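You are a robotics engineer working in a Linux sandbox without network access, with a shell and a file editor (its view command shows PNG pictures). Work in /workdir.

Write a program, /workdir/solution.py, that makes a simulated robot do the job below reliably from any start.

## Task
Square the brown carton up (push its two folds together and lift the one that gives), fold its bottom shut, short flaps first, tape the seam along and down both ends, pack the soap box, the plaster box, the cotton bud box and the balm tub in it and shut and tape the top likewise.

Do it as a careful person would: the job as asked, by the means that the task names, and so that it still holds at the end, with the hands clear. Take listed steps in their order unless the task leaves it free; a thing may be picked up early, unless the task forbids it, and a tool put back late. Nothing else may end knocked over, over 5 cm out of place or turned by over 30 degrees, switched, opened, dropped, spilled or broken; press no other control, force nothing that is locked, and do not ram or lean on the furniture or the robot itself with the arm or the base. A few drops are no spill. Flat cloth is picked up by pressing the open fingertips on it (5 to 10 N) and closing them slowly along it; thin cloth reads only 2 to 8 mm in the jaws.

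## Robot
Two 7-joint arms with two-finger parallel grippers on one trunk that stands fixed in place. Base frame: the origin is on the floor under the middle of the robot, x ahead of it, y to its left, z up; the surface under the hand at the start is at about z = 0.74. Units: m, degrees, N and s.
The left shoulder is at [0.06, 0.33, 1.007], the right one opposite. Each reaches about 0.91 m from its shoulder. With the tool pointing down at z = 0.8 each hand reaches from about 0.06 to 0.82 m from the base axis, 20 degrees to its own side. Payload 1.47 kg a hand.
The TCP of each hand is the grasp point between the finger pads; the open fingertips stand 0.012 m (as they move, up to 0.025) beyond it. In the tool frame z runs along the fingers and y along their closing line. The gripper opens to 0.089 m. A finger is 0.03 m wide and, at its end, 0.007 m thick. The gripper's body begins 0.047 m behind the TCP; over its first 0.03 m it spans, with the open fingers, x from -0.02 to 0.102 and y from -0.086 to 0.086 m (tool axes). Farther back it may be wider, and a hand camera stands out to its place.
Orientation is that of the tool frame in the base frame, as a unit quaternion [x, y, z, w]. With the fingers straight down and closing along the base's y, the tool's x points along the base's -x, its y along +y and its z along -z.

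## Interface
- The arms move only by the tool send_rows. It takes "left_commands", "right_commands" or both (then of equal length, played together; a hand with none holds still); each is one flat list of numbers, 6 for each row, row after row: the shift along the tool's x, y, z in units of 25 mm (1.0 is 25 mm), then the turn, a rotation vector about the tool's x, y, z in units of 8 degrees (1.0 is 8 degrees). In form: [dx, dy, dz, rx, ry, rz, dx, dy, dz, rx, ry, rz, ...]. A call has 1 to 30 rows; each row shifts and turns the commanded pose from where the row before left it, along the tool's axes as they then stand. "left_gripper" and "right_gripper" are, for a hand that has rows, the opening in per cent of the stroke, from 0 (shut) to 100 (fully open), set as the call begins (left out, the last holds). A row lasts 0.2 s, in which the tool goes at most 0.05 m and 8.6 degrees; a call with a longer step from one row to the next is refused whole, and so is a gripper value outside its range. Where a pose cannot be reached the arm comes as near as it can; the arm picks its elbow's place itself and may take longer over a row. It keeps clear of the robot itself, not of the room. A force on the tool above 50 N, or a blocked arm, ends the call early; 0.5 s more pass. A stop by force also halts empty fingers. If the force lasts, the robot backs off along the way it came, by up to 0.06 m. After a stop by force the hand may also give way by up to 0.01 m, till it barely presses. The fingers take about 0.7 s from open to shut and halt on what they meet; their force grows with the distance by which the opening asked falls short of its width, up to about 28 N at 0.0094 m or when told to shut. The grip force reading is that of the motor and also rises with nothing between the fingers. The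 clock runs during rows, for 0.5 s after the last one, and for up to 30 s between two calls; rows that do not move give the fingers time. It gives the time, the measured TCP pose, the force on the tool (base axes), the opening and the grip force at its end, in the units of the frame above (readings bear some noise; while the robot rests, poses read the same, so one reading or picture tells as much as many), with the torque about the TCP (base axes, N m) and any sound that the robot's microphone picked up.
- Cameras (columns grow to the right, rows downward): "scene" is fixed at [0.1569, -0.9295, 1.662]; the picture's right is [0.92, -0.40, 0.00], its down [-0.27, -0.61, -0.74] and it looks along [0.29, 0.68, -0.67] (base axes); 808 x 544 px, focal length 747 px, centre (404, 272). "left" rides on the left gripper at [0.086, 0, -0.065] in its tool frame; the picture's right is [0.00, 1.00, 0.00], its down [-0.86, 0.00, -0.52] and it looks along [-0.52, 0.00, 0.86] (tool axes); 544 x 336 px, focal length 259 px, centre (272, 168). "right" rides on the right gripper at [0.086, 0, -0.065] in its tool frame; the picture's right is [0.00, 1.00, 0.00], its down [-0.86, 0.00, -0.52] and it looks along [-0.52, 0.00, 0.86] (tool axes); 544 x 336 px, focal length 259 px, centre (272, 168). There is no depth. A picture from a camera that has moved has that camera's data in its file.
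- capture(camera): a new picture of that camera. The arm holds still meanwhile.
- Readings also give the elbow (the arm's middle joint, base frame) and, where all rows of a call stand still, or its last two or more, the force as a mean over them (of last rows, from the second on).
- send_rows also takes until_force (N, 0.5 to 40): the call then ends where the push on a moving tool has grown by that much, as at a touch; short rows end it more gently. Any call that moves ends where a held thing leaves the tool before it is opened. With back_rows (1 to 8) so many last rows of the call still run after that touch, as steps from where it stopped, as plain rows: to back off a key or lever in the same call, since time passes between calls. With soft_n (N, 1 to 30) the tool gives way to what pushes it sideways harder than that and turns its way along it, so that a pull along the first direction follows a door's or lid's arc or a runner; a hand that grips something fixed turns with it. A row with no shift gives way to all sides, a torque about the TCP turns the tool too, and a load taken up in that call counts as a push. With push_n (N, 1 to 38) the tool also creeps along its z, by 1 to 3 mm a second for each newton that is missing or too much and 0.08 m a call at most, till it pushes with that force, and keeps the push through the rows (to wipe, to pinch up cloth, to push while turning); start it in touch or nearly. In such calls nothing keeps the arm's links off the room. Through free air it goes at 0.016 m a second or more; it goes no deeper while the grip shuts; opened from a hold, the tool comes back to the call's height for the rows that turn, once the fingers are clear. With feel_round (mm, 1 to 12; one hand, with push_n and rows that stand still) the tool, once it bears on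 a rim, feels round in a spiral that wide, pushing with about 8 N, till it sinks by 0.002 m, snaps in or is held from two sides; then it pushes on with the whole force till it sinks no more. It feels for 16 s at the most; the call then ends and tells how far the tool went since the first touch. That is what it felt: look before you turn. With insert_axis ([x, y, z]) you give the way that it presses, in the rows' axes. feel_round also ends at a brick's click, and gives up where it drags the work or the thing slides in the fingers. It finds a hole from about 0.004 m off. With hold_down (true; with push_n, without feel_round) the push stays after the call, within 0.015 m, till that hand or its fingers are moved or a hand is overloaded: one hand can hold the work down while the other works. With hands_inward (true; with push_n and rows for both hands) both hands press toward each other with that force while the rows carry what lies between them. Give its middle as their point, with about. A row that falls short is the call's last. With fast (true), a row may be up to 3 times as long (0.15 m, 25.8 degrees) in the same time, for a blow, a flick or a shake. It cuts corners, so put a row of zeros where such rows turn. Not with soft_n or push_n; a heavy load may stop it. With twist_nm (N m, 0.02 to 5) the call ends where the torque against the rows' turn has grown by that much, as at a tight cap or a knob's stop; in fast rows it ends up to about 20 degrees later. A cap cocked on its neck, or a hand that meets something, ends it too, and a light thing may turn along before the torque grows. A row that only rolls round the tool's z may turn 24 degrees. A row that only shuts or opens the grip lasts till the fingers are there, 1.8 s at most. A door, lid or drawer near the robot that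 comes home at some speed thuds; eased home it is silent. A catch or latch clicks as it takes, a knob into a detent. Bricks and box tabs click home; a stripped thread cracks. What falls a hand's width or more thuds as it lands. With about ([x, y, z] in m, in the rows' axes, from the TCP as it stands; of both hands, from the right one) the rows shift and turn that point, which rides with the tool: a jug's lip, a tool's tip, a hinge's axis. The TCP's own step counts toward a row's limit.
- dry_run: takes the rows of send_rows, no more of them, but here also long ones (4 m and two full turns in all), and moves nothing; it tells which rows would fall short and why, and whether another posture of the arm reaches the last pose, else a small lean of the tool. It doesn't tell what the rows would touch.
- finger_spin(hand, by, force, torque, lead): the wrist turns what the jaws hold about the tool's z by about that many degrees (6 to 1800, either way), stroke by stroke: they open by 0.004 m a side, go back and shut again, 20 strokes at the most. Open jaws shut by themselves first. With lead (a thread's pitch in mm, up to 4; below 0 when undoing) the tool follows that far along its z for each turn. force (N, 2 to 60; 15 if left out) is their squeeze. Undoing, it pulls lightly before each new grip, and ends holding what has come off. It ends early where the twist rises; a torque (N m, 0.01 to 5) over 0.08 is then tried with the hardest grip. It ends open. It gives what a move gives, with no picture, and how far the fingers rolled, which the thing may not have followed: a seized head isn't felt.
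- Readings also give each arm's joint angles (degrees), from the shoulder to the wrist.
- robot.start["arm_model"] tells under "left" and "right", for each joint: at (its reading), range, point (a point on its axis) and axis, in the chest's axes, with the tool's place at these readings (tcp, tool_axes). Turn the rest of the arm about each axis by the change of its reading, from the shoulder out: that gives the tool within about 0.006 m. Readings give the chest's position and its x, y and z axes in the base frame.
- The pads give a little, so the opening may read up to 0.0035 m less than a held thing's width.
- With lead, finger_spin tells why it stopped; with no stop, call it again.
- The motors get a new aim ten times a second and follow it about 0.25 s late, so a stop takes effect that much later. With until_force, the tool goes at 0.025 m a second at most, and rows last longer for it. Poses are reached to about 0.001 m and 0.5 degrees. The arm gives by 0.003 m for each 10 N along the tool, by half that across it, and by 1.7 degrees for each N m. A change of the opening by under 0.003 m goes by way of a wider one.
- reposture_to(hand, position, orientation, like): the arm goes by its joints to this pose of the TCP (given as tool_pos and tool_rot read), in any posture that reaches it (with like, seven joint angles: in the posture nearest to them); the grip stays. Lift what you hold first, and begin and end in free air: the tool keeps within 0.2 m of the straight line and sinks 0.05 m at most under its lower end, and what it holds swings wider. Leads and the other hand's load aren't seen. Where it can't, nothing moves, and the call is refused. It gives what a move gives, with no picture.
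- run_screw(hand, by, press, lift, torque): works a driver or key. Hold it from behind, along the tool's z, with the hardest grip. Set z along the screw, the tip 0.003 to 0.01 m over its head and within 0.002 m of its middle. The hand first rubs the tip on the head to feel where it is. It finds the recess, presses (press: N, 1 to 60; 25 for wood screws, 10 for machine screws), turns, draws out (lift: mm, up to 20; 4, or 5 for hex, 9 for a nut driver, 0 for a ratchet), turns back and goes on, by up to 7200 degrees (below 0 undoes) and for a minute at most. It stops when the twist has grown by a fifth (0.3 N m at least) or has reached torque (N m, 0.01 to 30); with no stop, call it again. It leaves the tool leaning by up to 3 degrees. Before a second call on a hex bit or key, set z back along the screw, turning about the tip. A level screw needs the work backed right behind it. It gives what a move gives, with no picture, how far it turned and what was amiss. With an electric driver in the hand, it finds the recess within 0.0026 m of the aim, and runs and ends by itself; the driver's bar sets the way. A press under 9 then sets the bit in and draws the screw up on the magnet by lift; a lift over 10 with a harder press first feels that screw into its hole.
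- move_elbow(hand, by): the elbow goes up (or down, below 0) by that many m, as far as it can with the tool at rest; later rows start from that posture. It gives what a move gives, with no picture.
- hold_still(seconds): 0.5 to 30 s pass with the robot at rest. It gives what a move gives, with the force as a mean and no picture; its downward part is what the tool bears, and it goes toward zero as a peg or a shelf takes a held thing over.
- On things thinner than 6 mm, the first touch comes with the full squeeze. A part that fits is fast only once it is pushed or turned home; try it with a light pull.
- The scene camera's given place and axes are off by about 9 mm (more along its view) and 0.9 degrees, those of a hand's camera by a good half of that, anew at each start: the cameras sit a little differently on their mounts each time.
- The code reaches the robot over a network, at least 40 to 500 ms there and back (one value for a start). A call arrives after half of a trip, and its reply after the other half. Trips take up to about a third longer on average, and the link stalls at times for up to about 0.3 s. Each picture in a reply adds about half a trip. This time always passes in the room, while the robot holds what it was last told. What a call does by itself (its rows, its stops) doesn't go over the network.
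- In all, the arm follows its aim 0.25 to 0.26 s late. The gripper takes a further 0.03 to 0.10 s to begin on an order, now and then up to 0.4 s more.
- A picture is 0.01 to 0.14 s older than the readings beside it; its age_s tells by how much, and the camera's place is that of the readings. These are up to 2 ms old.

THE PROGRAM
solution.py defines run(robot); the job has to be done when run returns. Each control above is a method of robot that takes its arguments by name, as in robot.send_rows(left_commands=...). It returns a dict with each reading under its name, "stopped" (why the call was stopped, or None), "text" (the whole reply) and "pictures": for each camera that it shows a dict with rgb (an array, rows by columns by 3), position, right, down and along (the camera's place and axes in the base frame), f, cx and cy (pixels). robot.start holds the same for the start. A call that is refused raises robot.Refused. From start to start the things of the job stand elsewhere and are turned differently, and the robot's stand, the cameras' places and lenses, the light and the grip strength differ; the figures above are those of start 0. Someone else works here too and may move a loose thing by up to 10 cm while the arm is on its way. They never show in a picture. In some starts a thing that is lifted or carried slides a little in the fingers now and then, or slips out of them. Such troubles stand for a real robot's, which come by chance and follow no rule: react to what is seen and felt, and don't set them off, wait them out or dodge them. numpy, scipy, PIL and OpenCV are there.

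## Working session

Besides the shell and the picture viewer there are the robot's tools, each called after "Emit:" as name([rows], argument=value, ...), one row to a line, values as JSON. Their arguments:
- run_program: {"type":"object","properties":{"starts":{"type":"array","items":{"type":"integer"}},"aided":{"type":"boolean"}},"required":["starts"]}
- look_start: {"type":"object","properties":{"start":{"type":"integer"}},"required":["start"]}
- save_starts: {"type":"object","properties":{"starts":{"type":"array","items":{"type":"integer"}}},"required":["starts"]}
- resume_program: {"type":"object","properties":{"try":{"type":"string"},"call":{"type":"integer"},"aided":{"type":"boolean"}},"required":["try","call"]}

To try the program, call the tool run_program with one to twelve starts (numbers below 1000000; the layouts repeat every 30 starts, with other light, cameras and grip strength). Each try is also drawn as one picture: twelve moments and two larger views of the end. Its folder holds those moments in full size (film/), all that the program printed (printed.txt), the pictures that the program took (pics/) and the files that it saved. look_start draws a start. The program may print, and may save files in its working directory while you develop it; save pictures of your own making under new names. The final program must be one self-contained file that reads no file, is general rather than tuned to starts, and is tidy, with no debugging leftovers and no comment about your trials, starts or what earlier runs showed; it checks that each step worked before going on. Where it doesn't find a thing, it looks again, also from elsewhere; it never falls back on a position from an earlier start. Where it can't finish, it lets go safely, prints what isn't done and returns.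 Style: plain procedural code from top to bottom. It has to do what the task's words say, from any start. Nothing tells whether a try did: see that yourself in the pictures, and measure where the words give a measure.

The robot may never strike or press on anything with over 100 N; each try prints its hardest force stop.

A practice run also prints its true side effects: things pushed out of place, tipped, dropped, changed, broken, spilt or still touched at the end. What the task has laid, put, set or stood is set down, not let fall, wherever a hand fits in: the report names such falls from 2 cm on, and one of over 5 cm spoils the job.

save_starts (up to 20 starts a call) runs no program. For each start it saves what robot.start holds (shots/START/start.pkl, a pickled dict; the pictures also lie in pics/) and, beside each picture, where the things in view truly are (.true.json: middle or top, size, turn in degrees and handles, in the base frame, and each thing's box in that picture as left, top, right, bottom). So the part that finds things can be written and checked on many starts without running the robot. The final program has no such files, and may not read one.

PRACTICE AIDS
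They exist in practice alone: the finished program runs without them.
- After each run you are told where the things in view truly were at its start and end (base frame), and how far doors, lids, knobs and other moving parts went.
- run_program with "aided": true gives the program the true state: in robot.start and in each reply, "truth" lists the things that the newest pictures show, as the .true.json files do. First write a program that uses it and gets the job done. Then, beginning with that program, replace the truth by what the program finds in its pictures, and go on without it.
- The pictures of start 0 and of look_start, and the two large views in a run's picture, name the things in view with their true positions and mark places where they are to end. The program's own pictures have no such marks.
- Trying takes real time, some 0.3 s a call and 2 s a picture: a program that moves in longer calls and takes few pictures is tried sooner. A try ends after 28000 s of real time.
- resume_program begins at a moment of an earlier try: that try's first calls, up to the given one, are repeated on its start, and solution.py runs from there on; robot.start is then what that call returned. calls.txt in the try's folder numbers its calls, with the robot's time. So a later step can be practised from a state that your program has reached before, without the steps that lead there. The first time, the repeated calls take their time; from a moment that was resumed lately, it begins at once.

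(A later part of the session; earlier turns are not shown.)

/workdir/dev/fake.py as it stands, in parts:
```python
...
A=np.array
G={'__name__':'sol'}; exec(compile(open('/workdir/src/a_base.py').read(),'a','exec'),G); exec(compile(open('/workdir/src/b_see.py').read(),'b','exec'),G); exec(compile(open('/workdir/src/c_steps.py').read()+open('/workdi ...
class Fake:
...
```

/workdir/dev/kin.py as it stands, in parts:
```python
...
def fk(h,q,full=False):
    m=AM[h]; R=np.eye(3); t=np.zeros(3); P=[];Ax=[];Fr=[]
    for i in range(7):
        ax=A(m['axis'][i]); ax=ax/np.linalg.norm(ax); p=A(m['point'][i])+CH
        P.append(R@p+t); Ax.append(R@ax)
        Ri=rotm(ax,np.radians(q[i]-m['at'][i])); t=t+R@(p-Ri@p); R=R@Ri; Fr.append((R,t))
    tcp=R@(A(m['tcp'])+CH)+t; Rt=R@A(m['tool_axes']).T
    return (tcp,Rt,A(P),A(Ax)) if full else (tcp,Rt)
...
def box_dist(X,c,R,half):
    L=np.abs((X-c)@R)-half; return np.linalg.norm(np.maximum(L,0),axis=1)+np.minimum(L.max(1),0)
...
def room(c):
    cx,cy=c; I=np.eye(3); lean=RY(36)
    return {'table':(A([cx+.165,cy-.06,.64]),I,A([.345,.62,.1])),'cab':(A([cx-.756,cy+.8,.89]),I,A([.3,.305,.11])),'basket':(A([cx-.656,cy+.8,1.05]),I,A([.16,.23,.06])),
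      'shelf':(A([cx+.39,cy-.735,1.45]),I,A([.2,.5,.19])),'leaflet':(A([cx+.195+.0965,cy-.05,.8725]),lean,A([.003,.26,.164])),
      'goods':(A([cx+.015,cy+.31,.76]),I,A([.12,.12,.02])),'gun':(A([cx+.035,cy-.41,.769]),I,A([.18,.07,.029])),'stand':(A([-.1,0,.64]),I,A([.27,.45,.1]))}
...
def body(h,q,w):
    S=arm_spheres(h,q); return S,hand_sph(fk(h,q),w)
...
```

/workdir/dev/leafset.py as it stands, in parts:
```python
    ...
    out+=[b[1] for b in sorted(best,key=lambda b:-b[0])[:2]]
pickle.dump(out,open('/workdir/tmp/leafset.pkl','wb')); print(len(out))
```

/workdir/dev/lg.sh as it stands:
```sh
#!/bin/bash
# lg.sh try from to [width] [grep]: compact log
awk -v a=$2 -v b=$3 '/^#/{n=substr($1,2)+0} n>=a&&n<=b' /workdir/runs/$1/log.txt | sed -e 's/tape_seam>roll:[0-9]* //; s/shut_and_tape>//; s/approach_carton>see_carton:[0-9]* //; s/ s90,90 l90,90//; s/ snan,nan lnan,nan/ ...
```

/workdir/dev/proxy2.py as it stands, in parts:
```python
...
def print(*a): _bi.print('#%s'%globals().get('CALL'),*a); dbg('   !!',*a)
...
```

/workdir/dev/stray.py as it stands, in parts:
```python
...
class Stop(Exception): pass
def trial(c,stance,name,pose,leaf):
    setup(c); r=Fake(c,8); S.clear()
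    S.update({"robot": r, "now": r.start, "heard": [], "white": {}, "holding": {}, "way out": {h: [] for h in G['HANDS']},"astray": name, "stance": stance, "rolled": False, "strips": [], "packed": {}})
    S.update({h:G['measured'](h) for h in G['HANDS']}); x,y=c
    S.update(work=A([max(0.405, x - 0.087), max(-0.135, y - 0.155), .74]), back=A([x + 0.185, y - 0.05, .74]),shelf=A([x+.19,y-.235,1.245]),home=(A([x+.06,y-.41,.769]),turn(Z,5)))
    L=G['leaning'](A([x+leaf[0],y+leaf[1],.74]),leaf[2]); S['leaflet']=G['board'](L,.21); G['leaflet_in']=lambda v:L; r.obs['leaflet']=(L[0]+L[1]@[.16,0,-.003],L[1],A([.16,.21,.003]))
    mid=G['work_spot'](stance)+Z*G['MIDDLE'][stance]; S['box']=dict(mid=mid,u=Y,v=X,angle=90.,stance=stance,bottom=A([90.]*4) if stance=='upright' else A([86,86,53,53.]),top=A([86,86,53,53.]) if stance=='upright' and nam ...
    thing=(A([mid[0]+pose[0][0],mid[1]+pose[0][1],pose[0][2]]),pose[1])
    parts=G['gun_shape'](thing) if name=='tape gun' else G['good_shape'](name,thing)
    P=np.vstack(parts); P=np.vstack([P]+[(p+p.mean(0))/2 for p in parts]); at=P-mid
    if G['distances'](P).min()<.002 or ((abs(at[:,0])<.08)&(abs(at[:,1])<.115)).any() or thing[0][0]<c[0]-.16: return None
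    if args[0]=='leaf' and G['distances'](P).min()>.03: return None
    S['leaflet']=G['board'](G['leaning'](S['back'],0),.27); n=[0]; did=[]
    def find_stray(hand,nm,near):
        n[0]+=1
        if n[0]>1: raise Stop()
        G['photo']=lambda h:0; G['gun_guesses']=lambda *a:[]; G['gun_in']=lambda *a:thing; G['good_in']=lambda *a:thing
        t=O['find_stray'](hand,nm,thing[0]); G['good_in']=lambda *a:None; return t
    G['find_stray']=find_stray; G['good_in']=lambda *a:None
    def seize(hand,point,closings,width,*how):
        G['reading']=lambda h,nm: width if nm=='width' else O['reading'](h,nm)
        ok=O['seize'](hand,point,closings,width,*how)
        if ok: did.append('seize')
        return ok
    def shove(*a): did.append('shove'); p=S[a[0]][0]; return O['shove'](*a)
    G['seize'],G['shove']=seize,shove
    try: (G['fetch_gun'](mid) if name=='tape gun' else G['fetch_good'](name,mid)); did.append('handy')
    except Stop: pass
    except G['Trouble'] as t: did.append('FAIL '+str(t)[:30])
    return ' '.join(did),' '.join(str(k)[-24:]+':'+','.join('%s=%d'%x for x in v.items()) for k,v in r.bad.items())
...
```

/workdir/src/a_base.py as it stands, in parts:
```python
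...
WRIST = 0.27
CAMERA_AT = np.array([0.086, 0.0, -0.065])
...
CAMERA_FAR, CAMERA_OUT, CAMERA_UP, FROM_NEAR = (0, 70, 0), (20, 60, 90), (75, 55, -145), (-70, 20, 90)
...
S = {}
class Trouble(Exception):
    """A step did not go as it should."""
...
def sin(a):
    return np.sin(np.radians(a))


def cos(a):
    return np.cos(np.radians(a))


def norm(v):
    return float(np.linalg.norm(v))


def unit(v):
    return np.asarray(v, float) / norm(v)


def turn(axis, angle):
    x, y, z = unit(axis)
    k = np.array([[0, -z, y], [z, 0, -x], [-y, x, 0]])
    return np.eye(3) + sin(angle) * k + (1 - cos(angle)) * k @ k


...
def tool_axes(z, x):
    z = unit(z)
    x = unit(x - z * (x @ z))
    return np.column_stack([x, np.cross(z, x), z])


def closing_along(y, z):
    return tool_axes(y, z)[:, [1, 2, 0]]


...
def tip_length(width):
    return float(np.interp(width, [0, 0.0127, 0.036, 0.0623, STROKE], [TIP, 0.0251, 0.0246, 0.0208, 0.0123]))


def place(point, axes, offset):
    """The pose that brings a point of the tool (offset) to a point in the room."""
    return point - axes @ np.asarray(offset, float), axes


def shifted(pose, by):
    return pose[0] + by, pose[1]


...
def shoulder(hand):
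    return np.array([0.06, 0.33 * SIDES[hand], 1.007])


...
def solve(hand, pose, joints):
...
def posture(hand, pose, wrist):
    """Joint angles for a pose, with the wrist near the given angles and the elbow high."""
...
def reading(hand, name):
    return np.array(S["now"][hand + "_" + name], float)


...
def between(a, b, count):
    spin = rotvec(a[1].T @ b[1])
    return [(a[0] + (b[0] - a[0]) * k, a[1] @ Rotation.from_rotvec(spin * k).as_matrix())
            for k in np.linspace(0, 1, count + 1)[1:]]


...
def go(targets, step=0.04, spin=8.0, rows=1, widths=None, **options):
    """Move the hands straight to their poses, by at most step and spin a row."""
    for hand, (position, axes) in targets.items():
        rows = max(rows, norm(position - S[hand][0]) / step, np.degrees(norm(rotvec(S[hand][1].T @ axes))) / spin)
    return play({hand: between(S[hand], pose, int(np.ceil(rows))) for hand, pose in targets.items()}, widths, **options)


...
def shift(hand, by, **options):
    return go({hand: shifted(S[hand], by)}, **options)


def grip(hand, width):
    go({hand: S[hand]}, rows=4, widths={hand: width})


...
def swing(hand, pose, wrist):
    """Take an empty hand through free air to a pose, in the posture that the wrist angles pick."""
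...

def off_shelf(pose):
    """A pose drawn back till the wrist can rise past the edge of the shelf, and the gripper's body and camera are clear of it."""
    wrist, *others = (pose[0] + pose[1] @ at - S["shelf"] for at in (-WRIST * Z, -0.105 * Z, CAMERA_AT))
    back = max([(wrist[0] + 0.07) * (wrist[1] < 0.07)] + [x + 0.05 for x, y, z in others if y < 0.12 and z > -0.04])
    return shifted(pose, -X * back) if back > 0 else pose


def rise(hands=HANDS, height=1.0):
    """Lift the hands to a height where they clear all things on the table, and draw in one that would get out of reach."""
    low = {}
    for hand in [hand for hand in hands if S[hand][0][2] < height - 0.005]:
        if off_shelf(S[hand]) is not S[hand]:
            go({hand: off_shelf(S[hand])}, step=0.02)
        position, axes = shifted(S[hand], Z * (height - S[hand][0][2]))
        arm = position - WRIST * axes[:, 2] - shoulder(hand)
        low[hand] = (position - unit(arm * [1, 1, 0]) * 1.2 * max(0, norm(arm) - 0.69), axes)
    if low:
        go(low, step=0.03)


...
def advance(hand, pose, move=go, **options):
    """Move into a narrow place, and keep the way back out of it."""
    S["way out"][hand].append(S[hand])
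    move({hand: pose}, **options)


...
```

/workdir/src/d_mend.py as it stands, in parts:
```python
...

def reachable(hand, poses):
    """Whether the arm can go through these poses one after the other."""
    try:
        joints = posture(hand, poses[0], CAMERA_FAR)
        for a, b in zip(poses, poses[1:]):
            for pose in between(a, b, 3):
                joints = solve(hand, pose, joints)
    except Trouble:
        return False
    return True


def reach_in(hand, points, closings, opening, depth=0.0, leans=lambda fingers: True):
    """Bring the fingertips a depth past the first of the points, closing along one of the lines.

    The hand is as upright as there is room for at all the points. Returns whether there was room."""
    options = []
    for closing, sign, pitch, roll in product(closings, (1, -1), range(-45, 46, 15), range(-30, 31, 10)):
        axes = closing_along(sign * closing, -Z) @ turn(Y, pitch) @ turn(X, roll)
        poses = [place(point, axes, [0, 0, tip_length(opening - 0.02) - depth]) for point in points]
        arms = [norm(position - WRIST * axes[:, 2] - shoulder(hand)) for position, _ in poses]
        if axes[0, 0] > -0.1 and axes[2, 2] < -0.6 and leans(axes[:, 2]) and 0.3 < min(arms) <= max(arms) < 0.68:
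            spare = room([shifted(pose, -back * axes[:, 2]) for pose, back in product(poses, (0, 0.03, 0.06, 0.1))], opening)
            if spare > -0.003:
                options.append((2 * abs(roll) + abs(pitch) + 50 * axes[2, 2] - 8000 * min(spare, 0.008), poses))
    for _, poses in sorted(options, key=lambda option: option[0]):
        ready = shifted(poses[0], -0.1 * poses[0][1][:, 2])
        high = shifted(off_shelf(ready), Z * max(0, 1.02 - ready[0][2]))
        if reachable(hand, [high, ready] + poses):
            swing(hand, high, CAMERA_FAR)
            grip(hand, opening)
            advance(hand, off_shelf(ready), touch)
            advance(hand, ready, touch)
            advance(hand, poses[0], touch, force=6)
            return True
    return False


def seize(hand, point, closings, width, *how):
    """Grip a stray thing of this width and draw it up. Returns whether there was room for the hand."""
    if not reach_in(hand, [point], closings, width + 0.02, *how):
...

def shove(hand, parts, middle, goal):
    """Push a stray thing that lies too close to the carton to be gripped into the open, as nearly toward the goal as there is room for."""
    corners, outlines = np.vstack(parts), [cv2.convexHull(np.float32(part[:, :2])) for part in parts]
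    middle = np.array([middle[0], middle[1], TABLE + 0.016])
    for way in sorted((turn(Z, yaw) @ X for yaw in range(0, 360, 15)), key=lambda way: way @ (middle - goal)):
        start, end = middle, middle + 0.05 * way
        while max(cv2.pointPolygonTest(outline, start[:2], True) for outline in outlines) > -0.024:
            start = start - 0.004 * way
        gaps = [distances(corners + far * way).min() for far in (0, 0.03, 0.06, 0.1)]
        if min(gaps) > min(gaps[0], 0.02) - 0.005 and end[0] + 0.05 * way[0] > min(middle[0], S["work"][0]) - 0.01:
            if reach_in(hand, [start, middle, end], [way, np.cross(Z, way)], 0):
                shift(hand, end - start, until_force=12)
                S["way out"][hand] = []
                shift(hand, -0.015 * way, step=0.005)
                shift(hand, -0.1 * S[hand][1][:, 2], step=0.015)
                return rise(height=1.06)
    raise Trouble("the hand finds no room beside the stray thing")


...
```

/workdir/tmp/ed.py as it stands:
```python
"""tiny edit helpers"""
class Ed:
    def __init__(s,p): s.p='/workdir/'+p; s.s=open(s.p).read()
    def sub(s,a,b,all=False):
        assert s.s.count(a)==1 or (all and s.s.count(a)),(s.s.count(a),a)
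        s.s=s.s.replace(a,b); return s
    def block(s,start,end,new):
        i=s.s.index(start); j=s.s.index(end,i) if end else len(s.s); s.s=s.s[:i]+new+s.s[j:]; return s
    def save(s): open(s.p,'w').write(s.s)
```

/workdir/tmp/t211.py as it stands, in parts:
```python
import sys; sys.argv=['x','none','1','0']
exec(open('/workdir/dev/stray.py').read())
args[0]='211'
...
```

```bash
cd /workdir && bash dev/lg.sh 074_start211 1 56 210
```

```text
#1 look_down>swing:279 t412 L[365,65,1090] F[-1,0,-1] w89 q51,-31,2,134,-28,60,63 B[407,-131,866] y-1 W88 bo soa[554,271,761] y85 t0 pla[563,361,759] y85 t0 bud[433,283,763] y85 t0 bal[441,373,762] y85 t0
#2 look_down>grip:263 t414 L[365,65,1090] F[0,1,-1] w89
#3 find_carton>look_down:710 PIC left
#4 look_down>swing:279 t415 R[365,-335,1090] F[0,0,0] w89 q0,-61,-1,153,0,58,-1
#5 look_down>grip:263 t416 R[365,-335,1090] F[0,-1,0] w89
#6 find_carton>look_down:710 PIC right =carton B[407,-132,866] y-1 W87 bo f85,85,51,51 q320
#7 find_stray>swing:279 t422 L[409,272,1068] F[0,0,-1] w89 q16,-33,1,134,-13,70,22
#8 find_stray>swing:279 t424 L[350,420,1060] F[1,0,0] w89 q-16,-34,-1,132,0,82,-17 B[408,-131,866] y-1 W88 bo
#9 find_stray>grip:263 t425 R[365,-335,1090] F[0,0,1] w89
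#10 look_twice>swing:279 t427 R[466,-365,1122] F[0,0,0] w89 q-6,-20,-2,115,6,77,-9 tap[609,-300,767] y-85 t176
#11 find_stray>look_twice:1393 PIC right
#12 look_twice>swing:279 t429 R[338,-360,1101] F[1,0,0] w89 q-15,-65,0,151,13,66,-16
#13 find_stray>look_twice:1393 PIC right =gun_in [610,-300,770] y-85 up1,0,-10 q181
#14 look_twice>swing:279 t436 R[494,-241,1095] F[0,0,1] w89 q18,-34,-1,143,-36,35,37
#15 find_stray>look_twice:1393 PIC right
#16 look_twice>swing:279 t439 R[491,-362,1095] F[0,0,-1] w89 q-8,-38,1,148,28,29,-23
#17 find_stray>look_twice:1393 PIC right =gun_in [611,-300,768] y-85 up1,0,-10 q172
#18 look_down>swing:279 t446 R[516,-246,1075] F[1,0,0] w89 q10,-28,2,141,-8,30,21
#19 look_down>swing:279 t447 R[516,-106,1067] F[0,0,0] w89 q27,-18,4,135,-46,29,65 B[407,-131,866] y-1 W88 bo
#20 look_down>grip:263 t449 R[516,-106,1067] F[0,0,0] w89
#21 find_leaflet>look_down:710 PIC right B[407,-131,866] y-1 W88 bo s90,nan l90,90
#22 reach_in>swing:279 t451 R[492,-238,1020] F[0,0,0] w89 q18,-7,-6,116,0,70,98
#23 reach_in>grip:263 t453 R[493,-238,1020] F[0,0,0] w41
#24 advance>touch:320 t458 R[493,-237,943] F[0,-1,2] w41 B[408,-131,866] y-1 W88 bo s90,nan l90,90 STOP row 3 (right hand): the force on the tool changed by as muc !! Trouble: a hand met something on its way
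#25 let_go:1339 t460 R[492,-238,1020] F[-1,0,0] w41 B[407,-131,866] y-1 W88 bo s90,nan l90,90
#26 let_go>rise:304 t461 R[493,-238,1060] F[1,0,0] w41
#27 look_down>swing:279 t462 L[410,272,1068] F[0,0,-1] w89 q17,-32,0,133,-14,71,23
#28 look_down>swing:279 t464 L[367,67,1090] F[2,0,1] w89 q50,-31,2,134,-27,60,62
#29 look_down>grip:263 t466 L[367,68,1090] F[0,0,-1] w89
#30 find_carton>look_down:710 PIC left
#31 look_down>swing:279 t468 R[426,-292,1095] F[0,1,0] w41 q9,-34,-3,132,-1,67,49
#32 look_down>swing:279 t470 R[367,-332,1089] F[0,0,0] w41 q0,-61,0,153,0,57,-0
#33 look_down>grip:263 t472 R[367,-332,1090] F[-1,0,0] w89
#34 find_carton>look_down:710 PIC right B[407,-131,866] y-1 W88 bo =carton B[407,-132,866] y-1 W87 bo f85,85,52,52 q317
#35 find_stray>swing:279 t477 L[409,273,1068] F[-1,-1,0] w89 q16,-33,1,133,-13,70,22
#36 find_stray>swing:279 t479 L[350,420,1060] F[0,1,0] w89 q-16,-34,-1,133,0,82,-16 B[408,-131,866] y-1 W88 bo
#37 find_stray>grip:263 t480 R[367,-332,1090] F[-1,0,0] w89
#38 look_twice>swing:279 t482 R[467,-175,1103] F[1,0,1] w89 q31,-25,0,127,-26,60,38 B[407,-131,866] y-1 W88 bo
#39 find_stray>look_twice:1393 PIC right
#40 look_twice>swing:279 t484 R[464,-300,1104] F[0,-1,0] w89 q0,-37,0,139,12,49,-2 B[408,-131,866] y-1 W88 bo
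#41 find_stray>look_twice:1393 PIC right =gun_in [611,-300,768] y-85 up1,0,-10 q178
#42 look_twice>swing:279 t492 R[494,-240,1095] F[0,0,0] w89 q19,-34,-2,143,-38,35,38
#43 find_stray>look_twice:1393 PIC right
#44 look_twice>swing:279 t495 R[491,-362,1096] F[0,-1,1] w89 q-8,-38,1,148,28,29,-23
#45 find_stray>look_twice:1393 PIC right =gun_in [611,-300,769] y-85 up1,0,-10 q178
#46 look_down>swing:279 t501 R[517,-246,1075] F[0,0,0] w89 q10,-28,2,141,-9,29,21
#47 look_down>swing:279 t503 R[517,-106,1067] F[1,0,0] w89 q27,-18,4,135,-46,29,65 B[407,-131,866] y-1 W88 bo
#48 look_down>grip:263 t504 R[517,-106,1067] F[0,-1,0] w89
#49 find_leaflet>look_down:710 PIC right B[407,-131,866] y-1 W88 bo s90,nan l90,90
#50 reach_in>swing:279 t507 R[495,-238,1021] F[1,-1,0] w89 q17,-7,-5,116,-1,70,98
#51 reach_in>grip:263 t509 R[495,-238,1020] F[0,1,-1] w41
#52 advance>touch:320 t513 R[498,-237,943] F[0,0,2] w41 B[408,-131,866] y-1 W88 bo s90,nan l90,90 STOP row 3 (right hand): the force on the tool changed by as muc !! Trouble: a hand met something on its way
#53 let_go:1339 t515 R[492,-238,1020] F[0,1,0] w41 B[407,-131,866] y-1 W88 bo s90,nan l90,90
#54 let_go>rise:304 t516 R[493,-238,1060] F[1,0,0] w41
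#55 look_down>swing:279 t518 L[409,272,1068] F[1,0,0] w89 q18,-32,0,133,-14,71,23
#56 look_down>swing:279 t520 L[367,68,1090] F[-1,-1,1] w89 q50,-31,2,134,-27,60,62
```

```bash
cd /workdir && bash dev/lg.sh 074_start211 132 224 200 | grep -v "look_\|capt\|=carton" | head -70
```

```text
#135 reach_in>swing:279 t683 R[493,-237,1020] F[1,0,1] w89 q18,-7,-5,116,-1,71,98
#136 reach_in>grip:263 t686 R[493,-237,1020] F[0,0,0] w40
#137 advance>touch:320 t690 R[494,-240,943] F[0,0,1] w41 B[409,-132,866] y-1 W88 bo s90,nan l90,90 STOP row 3 (right hand): the force on the tool changed by as muc !! Trouble: a hand met something on 
#138 let_go:1339 t692 R[492,-236,1020] F[0,-1,-1] w40
#139 let_go>rise:304 t693 R[492,-237,1060] F[1,0,0] w40
#148 find_stray>swing:279 t709 L[409,273,1068] F[0,0,0] w89 q16,-33,1,134,-13,70,22
#149 find_stray>swing:279 t711 L[350,421,1060] F[0,0,1] w89 q-16,-34,-1,132,0,82,-17
#150 find_stray>grip:263 t712 R[368,-332,1090] F[0,-1,0] w89
#163 reach_in>swing:279 t745 R[619,-209,1020] F[0,0,0] w89 q19,21,-1,82,-15,81,106
#164 reach_in>grip:263 t747 R[619,-209,1020] F[0,-1,0] w41
#165 advance>touch:320 t753 R[618,-209,873] F[-1,1,0] w41
#166 advance>touch:320 t754 R[618,-209,873] F[-1,0,0] w41
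#167 advance>touch:320 t759 R[622,-236,778] F[-1,-1,0] w41
#168 seize>grip:263 t761 R[622,-236,778] F[-1,0,0] w22
#169 fetch_gun>seize:1487 t764 R[618,-212,860] F[1,0,0] w0 tap[616,-276,767] y-88 t176 STOP row 13 (right hand): the held thing left the tool; the comm
#170 fetch_gun>seize:1487 t765 L[350,420,1060] F[0,1,1] w89 !! Trouble: a thing slipped out of the right hand
#171 let_go:1337 t766 R[617,-203,894] F[1,0,0] w0
#172 let_go>rise:304 t768 R[617,-203,1060] F[0,0,-1] w0
#181 find_stray>swing:279 t785 L[410,273,1068] F[0,0,1] w89 q16,-33,1,134,-13,70,22
#182 find_stray>swing:279 t786 L[350,420,1060] F[0,0,-1] w89 q-16,-34,-1,133,0,82,-17
#183 find_stray>grip:263 t788 R[368,-333,1090] F[0,0,0] w88
#196 reach_in>swing:279 t817 R[627,-210,1025] F[-1,0,0] w88 q16,17,-3,86,-3,73,96 STOP ght hand): the arm was blocked; the commanded pose is now t !! Trouble: the arm met something
#197 let_go>rise:304 t818 R[627,-208,1037] F[0,0,0] w88 STOP row 2 (right hand): the arm was blocked; the commanded pose
#198 let_go>rise:304 t819 L[350,420,1060] F[0,-1,-1] w89 !! Trouble: the arm met something
#199 let_go>rise:304 t820 R[628,-209,1060] F[0,1,0] w88
#208 find_stray>swing:279 t836 L[409,273,1069] F[0,-1,0] w89 q16,-33,1,133,-13,71,22
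#209 find_stray>swing:279 t838 L[350,420,1060] F[0,0,0] w89 q-16,-35,-1,133,0,82,-17
#210 find_stray>grip:263 t840 R[368,-333,1090] F[0,-1,0] w88
#223 reach_in>swing:279 t872 R[627,-211,1025] F[1,0,1] w88 q16,17,-3,86,-3,73,96 STOP ght hand): the arm was blocked; the commanded pose is now t !! Trouble: the arm met something !! Not done: shut an
#224 let_go>rise:304 t873 R[626,-210,1061] F[0,0,-1] w88
```

```bash
cd /workdir && sed -n '/^def arm_spheres/,/^def room/p' dev/kin.py | cut -c1-220; sed -n 124,170p src/a_base.py; python - <<'E'
import sys; sys.path.insert(0,'/workdir/dev')
import kin as K, numpy as np
c,R,e=K.room((.371,-.055))['shelf']
for q in ([16,17,-3,86,-3,73,96],[19,21,-1,82,-15,81,106]):
    q=np.array(q,float); p=K.fk('right',q); print(np.round(p[0],3),np.round(p[1][:,2],2),'wrist',np.round(p[0]-.27*p[1][:,2],3))
    Sp,H=K.body('right',q,.088); d=K.box_dist(Sp[:,:3],c,R,e)-Sp[:,3]; print(np.round(d.min(),3),d.argmin(),np.round(Sp[d.argmin()],3))
E
```

```text
def arm_spheres(h,q):
    p,R,P,Ax=fk(h,q,True); S=[]
    def seg(a,b,r0,r1,n=5):
        for t in np.linspace(0,1,n): S.append(np.r_[a+(b-a)*t,r0+(r1-r0)*t])
    seg(P[0]-[0,0,.25],P[0],.063,.065); seg(P[0],P[2],.068,.058); seg(P[2],P[3],.06,.065,2)
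    d=Ax[4]*np.sign(Ax[4]@(P[4]-P[3])); k=P[4]-d*0.3425
    seg(P[3],k+d*.09,.062,.055,4); seg(k+d*.09,P[4],.052,.052,7)
    w=P[6]-R[:,2]*0.097; seg(P[4],w,.052,.045,3); seg(w,P[6],.045,.04,4)
    return A(S)
def box_dist(X,c,R,half):
    L=np.abs((X-c)@R)-half; return np.linalg.norm(np.maximum(L,0),axis=1)+np.minimum(L.max(1),0)
# ---- drawing: items are ('box',c,R,half,colour) or ('sph',c,r,colour)
def hand_items(pose,w,col=(200,200,210)):
    return [('box',pose[0]+pose[1]@((A(lo)+hi)/2),pose[1],(A(hi)-lo)/2,col if n=='body' else (60,60,60)) for n,lo,hi in hand_boxes(w)]
def arm_items(h,q,w):
    col=(200,210,240) if h=='left' else (240,210,200)
    return [('sph',s[:3],s[3],col) for s in arm_spheres(h,q)]+hand_items(fk(h,q),w,col)
def gun_items(c,R):
    it=[('box',c+R@[-.094,-.019,0],R,A([.06,.01,.015]),(200,40,40))]
    for (x,y,r,col) in ((.0345,.008,.0545,(200,130,40)),(.1415,-.0505,.012,(30,30,30))):
        for a in (0,30,60):
            it.append(('box',c+R@[x,y,0],R@rotm([0,0,1],np.radians(a)),A([r*.966,r*.26,.026]),col)); it.append(('box',c+R@[x,y,0],R@rotm([0,0,1],np.radians(a+90)),A([r*.966,r*.26,.026]),col))
    it.append(('box',c+R@[.126,-.029,0],R@rotm([0,0,1],.8),A([.006,.001,.026]),(250,250,250))); return it
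def render(items,view,up,centre,span,W=520):
    v=A(view,float); v/=np.linalg.norm(v); r=np.cross(v,up); r/=np.linalg.norm(r); d=np.cross(v,r); M=np.c_[r,d,v]; k=W/span
    Z=np.full((W,W),9.); I=np.full((W,W,3),255,np.uint8); U,V=np.meshgrid((np.arange(W)-W/2)/k,(np.arange(W)-W/2)/k)
    for it in items:
        c=(it[1]-centre)@M; rad=it[2] if it[0]=='sph' else np.linalg.norm(it[3])
        sl=(slice(max(0,int((c[1]-rad)*k+W/2)),max(0,int((c[1]+rad)*k+W/2)+1)),slice(max(0,int((c[0]-rad)*k+W/2)),max(0,int((c[0]+rad)*k+W/2)+1)))
        u=U[sl]-c[0]; w=V[sl]-c[1]
        if u.size==0: continue
        if it[0]=='sph':
            s=rad**2-u*u-w*w; hit=s>0; z=-np.sqrt(np.maximum(s,0)); sh=.5+.5*(-z/rad)
        else:
            Rb=M.T@it[2]; o=u[...,None]*Rb[0]+w[...,None]*Rb[1]; dr=Rb[2]+1e-9
            t1=(-it[3]-o)/dr; t2=(it[3]-o)/dr; tn=np.minimum(t1,t2); z=tn.max(-1); hit=z<np.maximum(t1,t2).min(-1)
            sh=(.55+.45*np.abs(A([.3,.5,.81])@Rb))[tn.argmax(-1)]
        z=z+c[2]; m=hit&(z<Z[sl]); Z[sl][m]=z[m]; I[sl][m]=(sh[m][:,None]*A(it[-1])).astype(np.uint8)
    return I
def views(items,centre,span=0.9,W=420):
    return np.hstack([render(items,v,u,A(centre),span,W) for v,u in (([0,0,-1],[1,0,0]),([-1,0,-.02],[0,0,1]),([0,1,-.02],[0,0,1]),([-1,.5,-.7],[0,0,1]))])
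def tool(z,x):
    z=A(z,float); z/=np.linalg.norm(z); x=A(x,float); x-=z*(x@z); x/=np.linalg.norm(x); return np.c_[x,np.cross(z,x),z]
def RZ(d): return rotm([0,0,1],np.radians(d))
def RY(d): return rotm([0,1,0],np.radians(d))
def RX(d): return rotm([1,0,0],np.radians(d))
DOWN=np.diag([-1.,1,-1])
def sd(d): return np.sin(np.radians(d))
def cd(d): return np.cos(np.radians(d))
def track(h,q,path,sub=2):
    q=A(q,float); out=[]; p0,R0=fk(h,q)
    for p1,R1 in path:
        rv=Rot.from_matrix(R0.T@R1).as_rotvec(); n=int(max(sub,np.linalg.norm(p1-p0)/.02,np.linalg.norm(rv)/.07))
        for k in range(1,n+1):
            p=p0+(p1-p0)*k/n; R=R0@Rot.from_rotvec(rv*k/n).as_matrix()
            for it in range(2):
                pp,RR,P,Ax=fk(h,q,True); e=np.r_[p-pp,Rot.from_matrix(R@RR.T).as_rotvec()]
                J=np.vstack([np.cross(Ax,pp-P).T,Ax.T]); q=q+np.degrees(J.T@np.linalg.solve(J@J.T+1e-4*np.eye(6),e))
        p0,R0=p1,R1; out.append(q)
    return out
def elbow(h,q): return fk(h,q,True)[2][3]
def smin(h,q):
    p,R,P,Ax=fk(h,q,True); w=p-R[:,2]*.27
    return np.linalg.svd(np.vstack([np.cross(Ax,w-P).T,.3*Ax.T]),compute_uv=False)[-1]
def ikup(h,pose,q):
    """IK, then slide along the null space to the highest elbow"""
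    q,e=ik(h,pose,q,100)
    if e>1e-3: return q,e
    for k in range(60):
        p,R,P,Ax=fk(h,q,True); J=np.vstack([np.cross(Ax,p-P).T,Ax.T]); n=np.linalg.svd(J)[2][-1]
        cost=lambda q:-elbow(h,q)[2]+.02*(((q-LIM.mean(1))/(LIM[:,1]-LIM[:,0])*2)**8).sum()
        g=cost(q+n)-cost(q-n)
        if abs(g)<2e-5: break
        q,e=ik(h,pose,q-n*np.clip(g*4000,-6,6),20)
    return q,e
def sidepose(C,e,d,s,half,w=0.0623,a=24):
    n=-s*e; R=tool(cd(a)*n+sd(a)*d,-d)
    return C+s*e*half-R@[0.015,0,tipz(w)],R
X,Y,Z=np.eye(3)
def room(c):
def shoulder(hand):
    return np.array([0.06, 0.33 * SIDES[hand], 1.007])


def forward(hand, joints):
    """The TCP's position and axes, the Jacobian and the elbow at these joint angles."""
    model, chest = S["robot"].start["arm_model"][hand], np.array(S["robot"].start["chest position"])
    axes, shift, points, hinges = np.eye(3), np.zeros(3), [], []
    for axis, point, rest, angle in zip(model["axis"], model["point"], model["at"], joints):
        point = chest + point
        points.append(axes @ point + shift)
        hinges.append(axes @ unit(axis))
        step = turn(axis, angle - rest)
        shift, axes = shift + axes @ (point - step @ point), axes @ step
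    tcp, hinges = axes @ (chest + model["tcp"]) + shift, np.array(hinges)
    jacobian = np.vstack([np.cross(hinges, tcp - points).T, 0.3 * hinges.T])
    return tcp, Rotation.from_matrix(axes @ np.array(model["tool_axes"]).T).as_matrix(), jacobian, points[3]


def solve(hand, pose, joints):
    limits = np.array(S["robot"].start["arm_model"][hand]["range"])
    for _ in range(80):
        tcp, axes, jacobian, _ = forward(hand, joints)
        error = np.r_[pose[0] - tcp, 0.3 * rotvec(pose[1] @ axes.T)]
        if norm(error) < 2e-4:
            return joints
        step = jacobian.T @ np.linalg.solve(jacobian @ jacobian.T + 1e-4 * np.eye(6), error)
        joints = np.clip(joints + np.degrees(step * min(1, 0.3 / np.abs(step).max())), limits[:, 0] + 3, limits[:, 1] - 3)
    raise Trouble("a pose is out of the %s arm's reach" % hand)


def posture(hand, pose, wrist):
    """Joint angles for a pose, with the wrist near the given angles and the elbow high."""
    limits = np.array(S["robot"].start["arm_model"][hand]["range"])

    def cost(q):
        return 0.02 * (((2 * q - limits.sum(1)) / (limits[:, 1] - limits[:, 0])) ** 8).sum() - forward(hand, q)[3][2]

    joints = solve(hand, pose, np.array([25, 15, 0, 120, *wrist], float))
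    for _ in range(60):
        free = np.linalg.svd(forward(hand, joints)[2])[2][-1]
        slope = cost(joints + free) - cost(joints - free)
        if abs(slope) < 2e-5:
            break
        joints = solve(hand, pose, joints - free * np.clip(slope * 4000, -6, 6))
    return joints

[ 0.627 -0.209  1.03 ] [ 0.08 -0.05 -1.  ] wrist [ 0.605 -0.196  1.299]
0.028 22 [ 0.533 -0.215  1.27   0.052]
[ 0.616 -0.212  1.017] [ 0.02 -0.27 -0.96] wrist [ 0.61  -0.139  1.277]
0.068 22 [ 0.54  -0.172  1.26   0.052]
```

View /workdir/runs/074_start211/film.png

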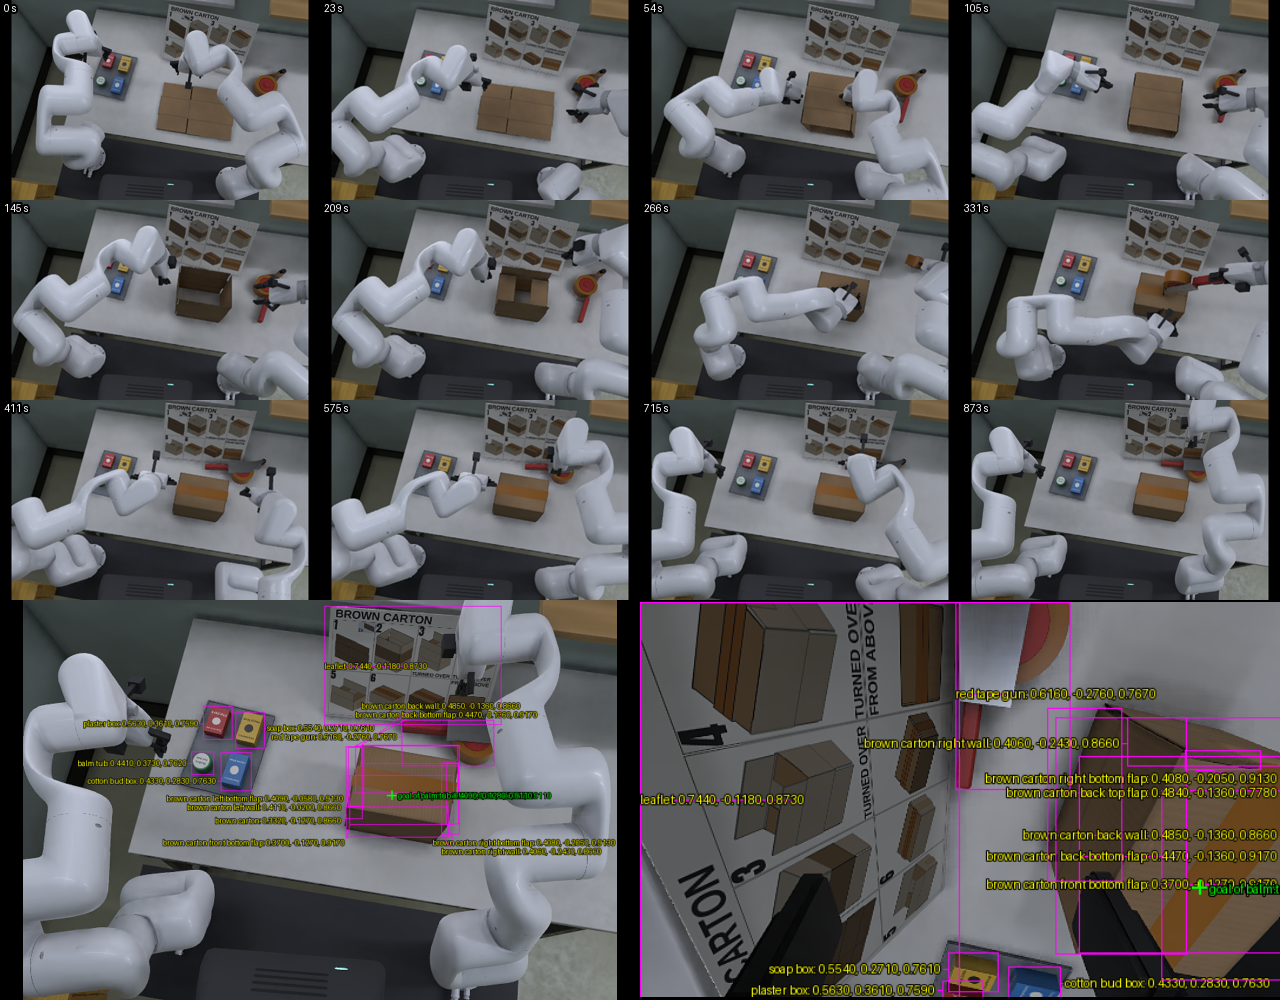

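```bash
cd /workdir && python - <<'E'
import sys; sys.path.insert(0,'/workdir/tmp')
from ed import Ed
Ed('src/a_base.py').block('def off_shelf(pose):','def rise(hands','''def off_shelf(pose, beside=0.13):
    """A pose drawn back till the wrist can rise past the edge of the shelf, unless it is this far beside it, and the hand is clear of it."""
    wrist, *others = (pose[0] + pose[1] @ at - S["shelf"] for at in (-WRIST * Z, -0.105 * Z, CAMERA_AT))
    back = max([(wrist[0] + 0.07) * (wrist[1] < beside)] + [x + 0.05 for x, y, z in others if y < beside and z > -0.04])
    return shifted(pose, -X * back) if back > 0 else pose


''').save()
Ed('src/d_mend.py').block('def reachable(hand, poses):','def shove(hand','''def reachable(hand, poses):
    """Whether the arm can go through these poses one after the other."""
    try:
        joints = posture(hand, poses[0], CAMERA_FAR)
        for pose in along(poses):
            joints = solve(hand, pose, joints)
    except Trouble:
        return False
    return True


def along(poses):
    return [pose for a, b in zip(poses, poses[1:]) for pose in between(a, b, 4)]


def way_up(pose, opening):
    """Poses from one at the table up into the open. They go aside where the carton keeps the hand from drawing back from under the shelf."""
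    ways = []
    for aside in (0, -0.08, 0.08, -0.16, 0.16, -0.24):
        ready = shifted(pose, -0.1 * pose[1][:, 2])
        gate = shifted(ready, aside * Y)
        ways.append([ready, gate, off_shelf(gate), shifted(off_shelf(gate), Z * max(0, 1.02 - ready[0][2]))])
    return max(ways, key=lambda way: min(room(along(way), opening), 0.01) - 0.02 * norm(way[1][0] - way[0][0]))


def reach_in(hand, points, closings, opening, depth=0.0, leans=lambda fingers: True):
    """Bring the fingertips a depth past the first of the points, closing along one of the lines.

    The hand is as upright as there is room for at all the points, but not as it was in a try before. Returns whether there was room."""
    options = []
    for closing, sign, pitch, roll in product(closings, (1, -1), range(-45, 46, 15), range(-30, 31, 10)):
        axes = closing_along(sign * closing, -Z) @ turn(Y, pitch) @ turn(X, roll)
        poses = [place(point, axes, [0, 0, tip_length(opening - 0.02) - depth]) for point in points]
        arms = [norm(position - WRIST * axes[:, 2] - shoulder(hand)) for position, _ in poses]
        if axes[0, 0] > -0.1 and axes[2, 2] < -0.6 and leans(axes[:, 2]) and 0.3 < min(arms) <= max(arms) < 0.68:
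            spare = room([shifted(pose, -back * axes[:, 2]) for pose, back in product(poses, (0, 0.03, 0.06, 0.1))], opening)
            tries = sum(norm(position - poses[0][0]) < 0.02 and norm(tried - axes) < 0.3 for position, tried in S["reached"])
            if spare > -0.003:
                options.append((2 * abs(roll) + abs(pitch) + 50 * axes[2, 2] - 8000 * min(spare, 0.008) + 30 * tries, poses))
    for _, poses in sorted(options, key=lambda option: option[0]):
        down, up = way_up(poses[0], opening)[::-1], way_up(poses[-1], opening)
        if room(along(down) + along(up), opening) > -0.003 and reachable(hand, down + poses + up):
            S["reached"].append(poses[0])
            swing(hand, off_shelf(down[0], beside=1), CAMERA_FAR)
            grip(hand, opening)
            for pose in [down[0]] + [b for a, b in zip(down, down[1:]) if norm(b[0] - a[0]) > 0.001]:
                advance(hand, pose, touch)
            advance(hand, poses[0], touch, force=6)
            return True
    return False


def draw_out(hand, step):
    S["way out"][hand] = []
    for pose in way_up(S[hand], reading(hand, "width"))[:3]:
        if norm(pose[0] - S[hand][0]) > 0.001:
            go({hand: pose}, step=step)


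def seize(hand, point, closings, width, *how):
    """Grip a stray thing of this width and draw it up. Returns whether there was room for the hand."""
    if not reach_in(hand, [point], closings, width + 0.02, *how):
        return False
    grip(hand, 0)
    if abs(reading(hand, "width") - width) > 0.012:
        grip(hand, width + 0.02)
        raise Trouble("the fingers did not get the stray thing")
    S["holding"][hand] = (width - 0.012, S[hand])
    draw_out(hand, 0.008)
    return True


''').sub('''                S["way out"][hand] = []
                shift(hand, -0.015 * way, step=0.005)
                shift(hand, -0.1 * S[hand][1][:, 2], step=0.015)
''','''                shift(hand, -0.015 * way, step=0.005)
                draw_out(hand, 0.015)
''').sub('''    go({hand: off_shelf(S[hand])}, step=0.02)
    for k in (0, 0.5, 1):
        point = (start + (end[0] - start) * k) * [1, 1, 0] + Z * high
        outward = tool_axes(cos(22) * -Z + sin(22) * unit((point - shoulder(hand)) * [1, 1, 0]), turn(Z, yaw * k) @ axes[:, 0])
        go({hand: off_shelf((point, outward))}, step=0.02, spin=5)
''','''    for k, beside in ((0, 0.13), (0, 0.5), (0.5, 0.5), (1, 0.5)):
        point = (start + (end[0] - start) * k) * [1, 1, 0] + Z * high
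        outward = tool_axes(cos(22) * -Z + sin(22) * unit((point - shoulder(hand)) * [1, 1, 0]), turn(Z, yaw * k) @ axes[:, 0])
        go({hand: off_shelf((point, outward), beside)}, step=0.02, spin=5)
''').sub('''"strips": [], "packed": {}})''','''"strips": [], "packed": {}, "reached": []})''').save()
Ed('dev/stray.py').sub('"packed": {}})','"packed": {},"reached":[]})').sub("    L=G['leaning']","    r.obs['shelf']=(A([x+.39,y-.72,1.44]),np.eye(3),A([.2,.515,.195]))\n    L=G['leaning']").sub("    thing=(A([mid","    PC=np.vstack(G['carton_shape'](S['box'])); r.obs['carton']=((PC.min(0)+PC.max(0))/2,np.eye(3),(PC.max(0)-PC.min(0))/2)\n    thing=(A([mid").save()
E
grep -n "along" src/*.py | grep -v "closing_along\|\"\"\"\|#" | cut -c1-150 | head -30
```

```text
src/a_base.py:4:own level axes are u (along its length, to the left) and v (across it, away from the robot).
src/a_base.py:115:def camera_pose(target, along, distance, down):
src/a_base.py:117:    view = tool_axes(along, down)
src/b_see.py:103:    return {"hand": hand, "position": np.array(picture["position"]), "axes": np.column_stack([picture["right"], picture["down"], pict
src/c_steps.py:182:            along, out = sin(angle) * inward + cos(angle) * Z, sin(angle) * Z - cos(angle) * inward
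src/c_steps.py:183:            point = box["mid"] - 0.1115 * inward + Z * (0.047 + lift) + 0.055 * along + (0.0015 + off) * out
src/c_steps.py:222:            along, out = sin(angle) * inward + cos(angle) * Z, sin(angle) * Z - cos(angle) * inward
src/c_steps.py:224:            point = hinge + ((0.062 if side > 0 else 0.059) + 0.003 * cos(angle)) * along + (off + np.interp(angle, [0, 32], [0.008
src/c_steps.py:384:        along = cos(lean) * ahead + sin(lean) * Z
src/c_steps.py:385:        return 0.0026 * force - 0.0021 * along * (along @ force)
src/c_steps.py:511:    along = X if name == "balm tub" else good[1][:, 1]
src/c_steps.py:512:    along = along * np.sign(along @ (good[0] - shoulder("left") + 0.4 * S["left"][1][:, 0]))
src/c_steps.py:514:    return {"left": place(point, tool_axes(-Z, along), between_fingers(name))}
src/c_steps.py:562:def inside(box, end, aside, lift, lean=0.0, pitch=6.0, along=0.05):
src/c_steps.py:565:    point = box["mid"] * [1, 1, 0] + along * u + aside * v + Z * (CARTON_FLOOR + lift)
src/c_steps.py:590:    for along, aside, spare in ((0.05, 0.025, 0.008), (0.056, 0.025, 0.012), (0.056, 0.029, 0.015)):
src/c_steps.py:591:        above, low, down = ({"left": inside(box, end, aside * side, lift, lean, along=along)} for lift in (0.062, 0.028, 0.01))
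src/d_mend.py:53:    ahead, along = (target - box["mid"]) @ box["v"], (target - box["mid"]) @ box["u"]
src/d_mend.py:54:    if abs(ahead) < HALF_W and abs(along) < HALF_L:
src/d_mend.py:56:    elif abs(along) - HALF_L > abs(ahead) - HALF_W:
src/d_mend.py:57:        middle, aside = target + 0.04 * np.sign(along) * box["u"], 0.08 * box["v"]
src/d_mend.py:119:        for pose in along(poses):
src/d_mend.py:126:def along(poses):
src/d_mend.py:137:    return max(ways, key=lambda way: min(room(along(way), opening), 0.01) - 0.02 * norm(way[1][0] - way[0][0]))
src/d_mend.py:156:        if room(along(down) + along(up), opening) > -0.003 and reachable(hand, down + poses + up):
```

```bash
cd /workdir && python - <<'E'
import sys; sys.path.insert(0,'/workdir/tmp')
from ed import Ed
Ed('src/d_mend.py').sub('''        for pose in along(poses):
''','''        for pose in route(poses):
''').sub('''def along(poses):
    return [pose for a, b in zip(poses, poses[1:]) for pose in between(a, b, 4)]


''','').sub('''def reachable(hand, poses):''','''def route(poses):
    return [pose for a, b in zip(poses, poses[1:]) for pose in between(a, b, 4)]


def reachable(hand, poses):''').sub("room(along(way), opening)","room(route(way), opening)").sub("room(along(down) + along(up), opening)","room(route(down) + route(up), opening)").sub("off_shelf(down[0], beside=1)","off_shelf(down[0], beside=0.5)").sub('''            for pose in [down[0]] + [b for a, b in zip(down, down[1:]) if norm(b[0] - a[0]) > 0.001]:
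''','''            for pose in down:
''').sub('''        if norm(pose[0] - S[hand][0]) > 0.001:
            go({hand: pose}, step=step)
''','''        go({hand: pose}, step=step)
''').sub('''def draw_out(hand, step):
''','''def draw_out(hand, step):
    """Draw a hand up from the table, to where nothing is above it."""
''').save()
E
python dev/stray.py 211 "(.27,-.065,5)"; (timeout 560 python dev/stray.py leaf 3 80 > tmp/l1.txt & timeout 560 python dev/stray.py gun 4 80 > tmp/l2.txt; wait); cat tmp/l1.txt tmp/l2.txt | sed -E 's/r(sing)=[0-9-]+,?//g; s/(rcarton|rleaflet|rshelf)=[0-9],?//g' | grep -E "FAIL|shelf|leaflet|REACH|arms|lowsw|J|carton" | cut -c1-200; wc -l tmp/l?.txt
```

```text
('seize', 'fetch_gun:871 bo:rcarton=0')
c0.37,-0.01 up tape up at 0.15,0.00 y90: seize | fetch_gun:882 up:rcarton=-1 (1s)
c0.52,0.04 bo tape rolldown at 0.13,0.14 y-44: seize | fetch_gun:871 bo: fetch_gun:888 bo:rcarton=-2 (1s)
c0.47,-0.06 bo tape down at 0.14,-0.10 y47: seize | fetch_gun:871 bo: fetch_gun:882 bo:rcarton=-2 (1s)
c0.52,-0.06 up tape up at 0.14,0.16 y2: seize | fetch_gun:882 up:rcarton=-8 (1s)
c0.42,-0.01 bo tape down at 0.16,-0.05 y-115: seize | fetch_gun:871 bo: fetch_gun:882 bo:rcarton=-4 fetch_gun:885 bo: (1s)
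c0.47,0.04 bo tape rollup at 0.23,-0.04 y91: seize | fetch_gun:871 bo: fetch_gun:888 bo:rcarton=-21 (1s)
c0.52,0.04 bo tape rolldown at 0.22,-0.26 y63: seize | fetch_gun:871 bo: fetch_gun:888 bo:rcarton=-2 (2s)
c0.52,-0.01 bo tape up at 0.15,-0.01 y-75: shove | fetch_gun:871 bo: fetch_gun:890 bo:rcarton=-8 (1s)
c0.47,0.04 bo tape rolldown at 0.35,-0.28 y67: seize | fetch_gun:871 bo: fetch_gun:888 bo:rcarton=-21 (2s)
c0.47,-0.01 bo tape rollup at 0.13,0.06 y-98: seize | fetch_gun:871 bo: fetch_gun:888 bo:rcarton=-14 (1s)
c0.42,0.04 bo tape rolldown at 0.15,-0.36 y-11: seize | fetch_gun:871 bo: fetch_gun:888 bo:rcarton=-30 (1s)
c0.52,0.04 bo tape rolldown at -0.04,0.25 y-3: seize | fetch_gun:871 bo: fetch_gun:888 bo:rcarton=-2 (1s)
c0.52,-0.01 up tape down at 0.16,0.05 y-52: seize | fetch_gun:882 up:rcarton=-2 (1s)
c0.52,0.04 bo tape up at 0.24,-0.42 y60: seize | fetch_gun:871 bo: fetch_gun:882 bo:rshelf=-6 (1s)
c0.57,0.04 bo tape rolldown at 0.19,-0.01 y-74: seize | fetch_gun:871 bo: fetch_gun:888 bo:rcarton=-2 (1s)
c0.42,0.04 up tape down at 0.22,-0.41 y114: seize | fetch_gun:882 up:rshelf=-9 (1s)
c0.37,-0.06 bo tape up at 0.20,-0.27 y-91: seize | fetch_gun:871 bo: fetch_gun:882 bo:rcarton=-11, (2s)
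   80 tmp/l1.txt
   80 tmp/l2.txt
  160 total
```

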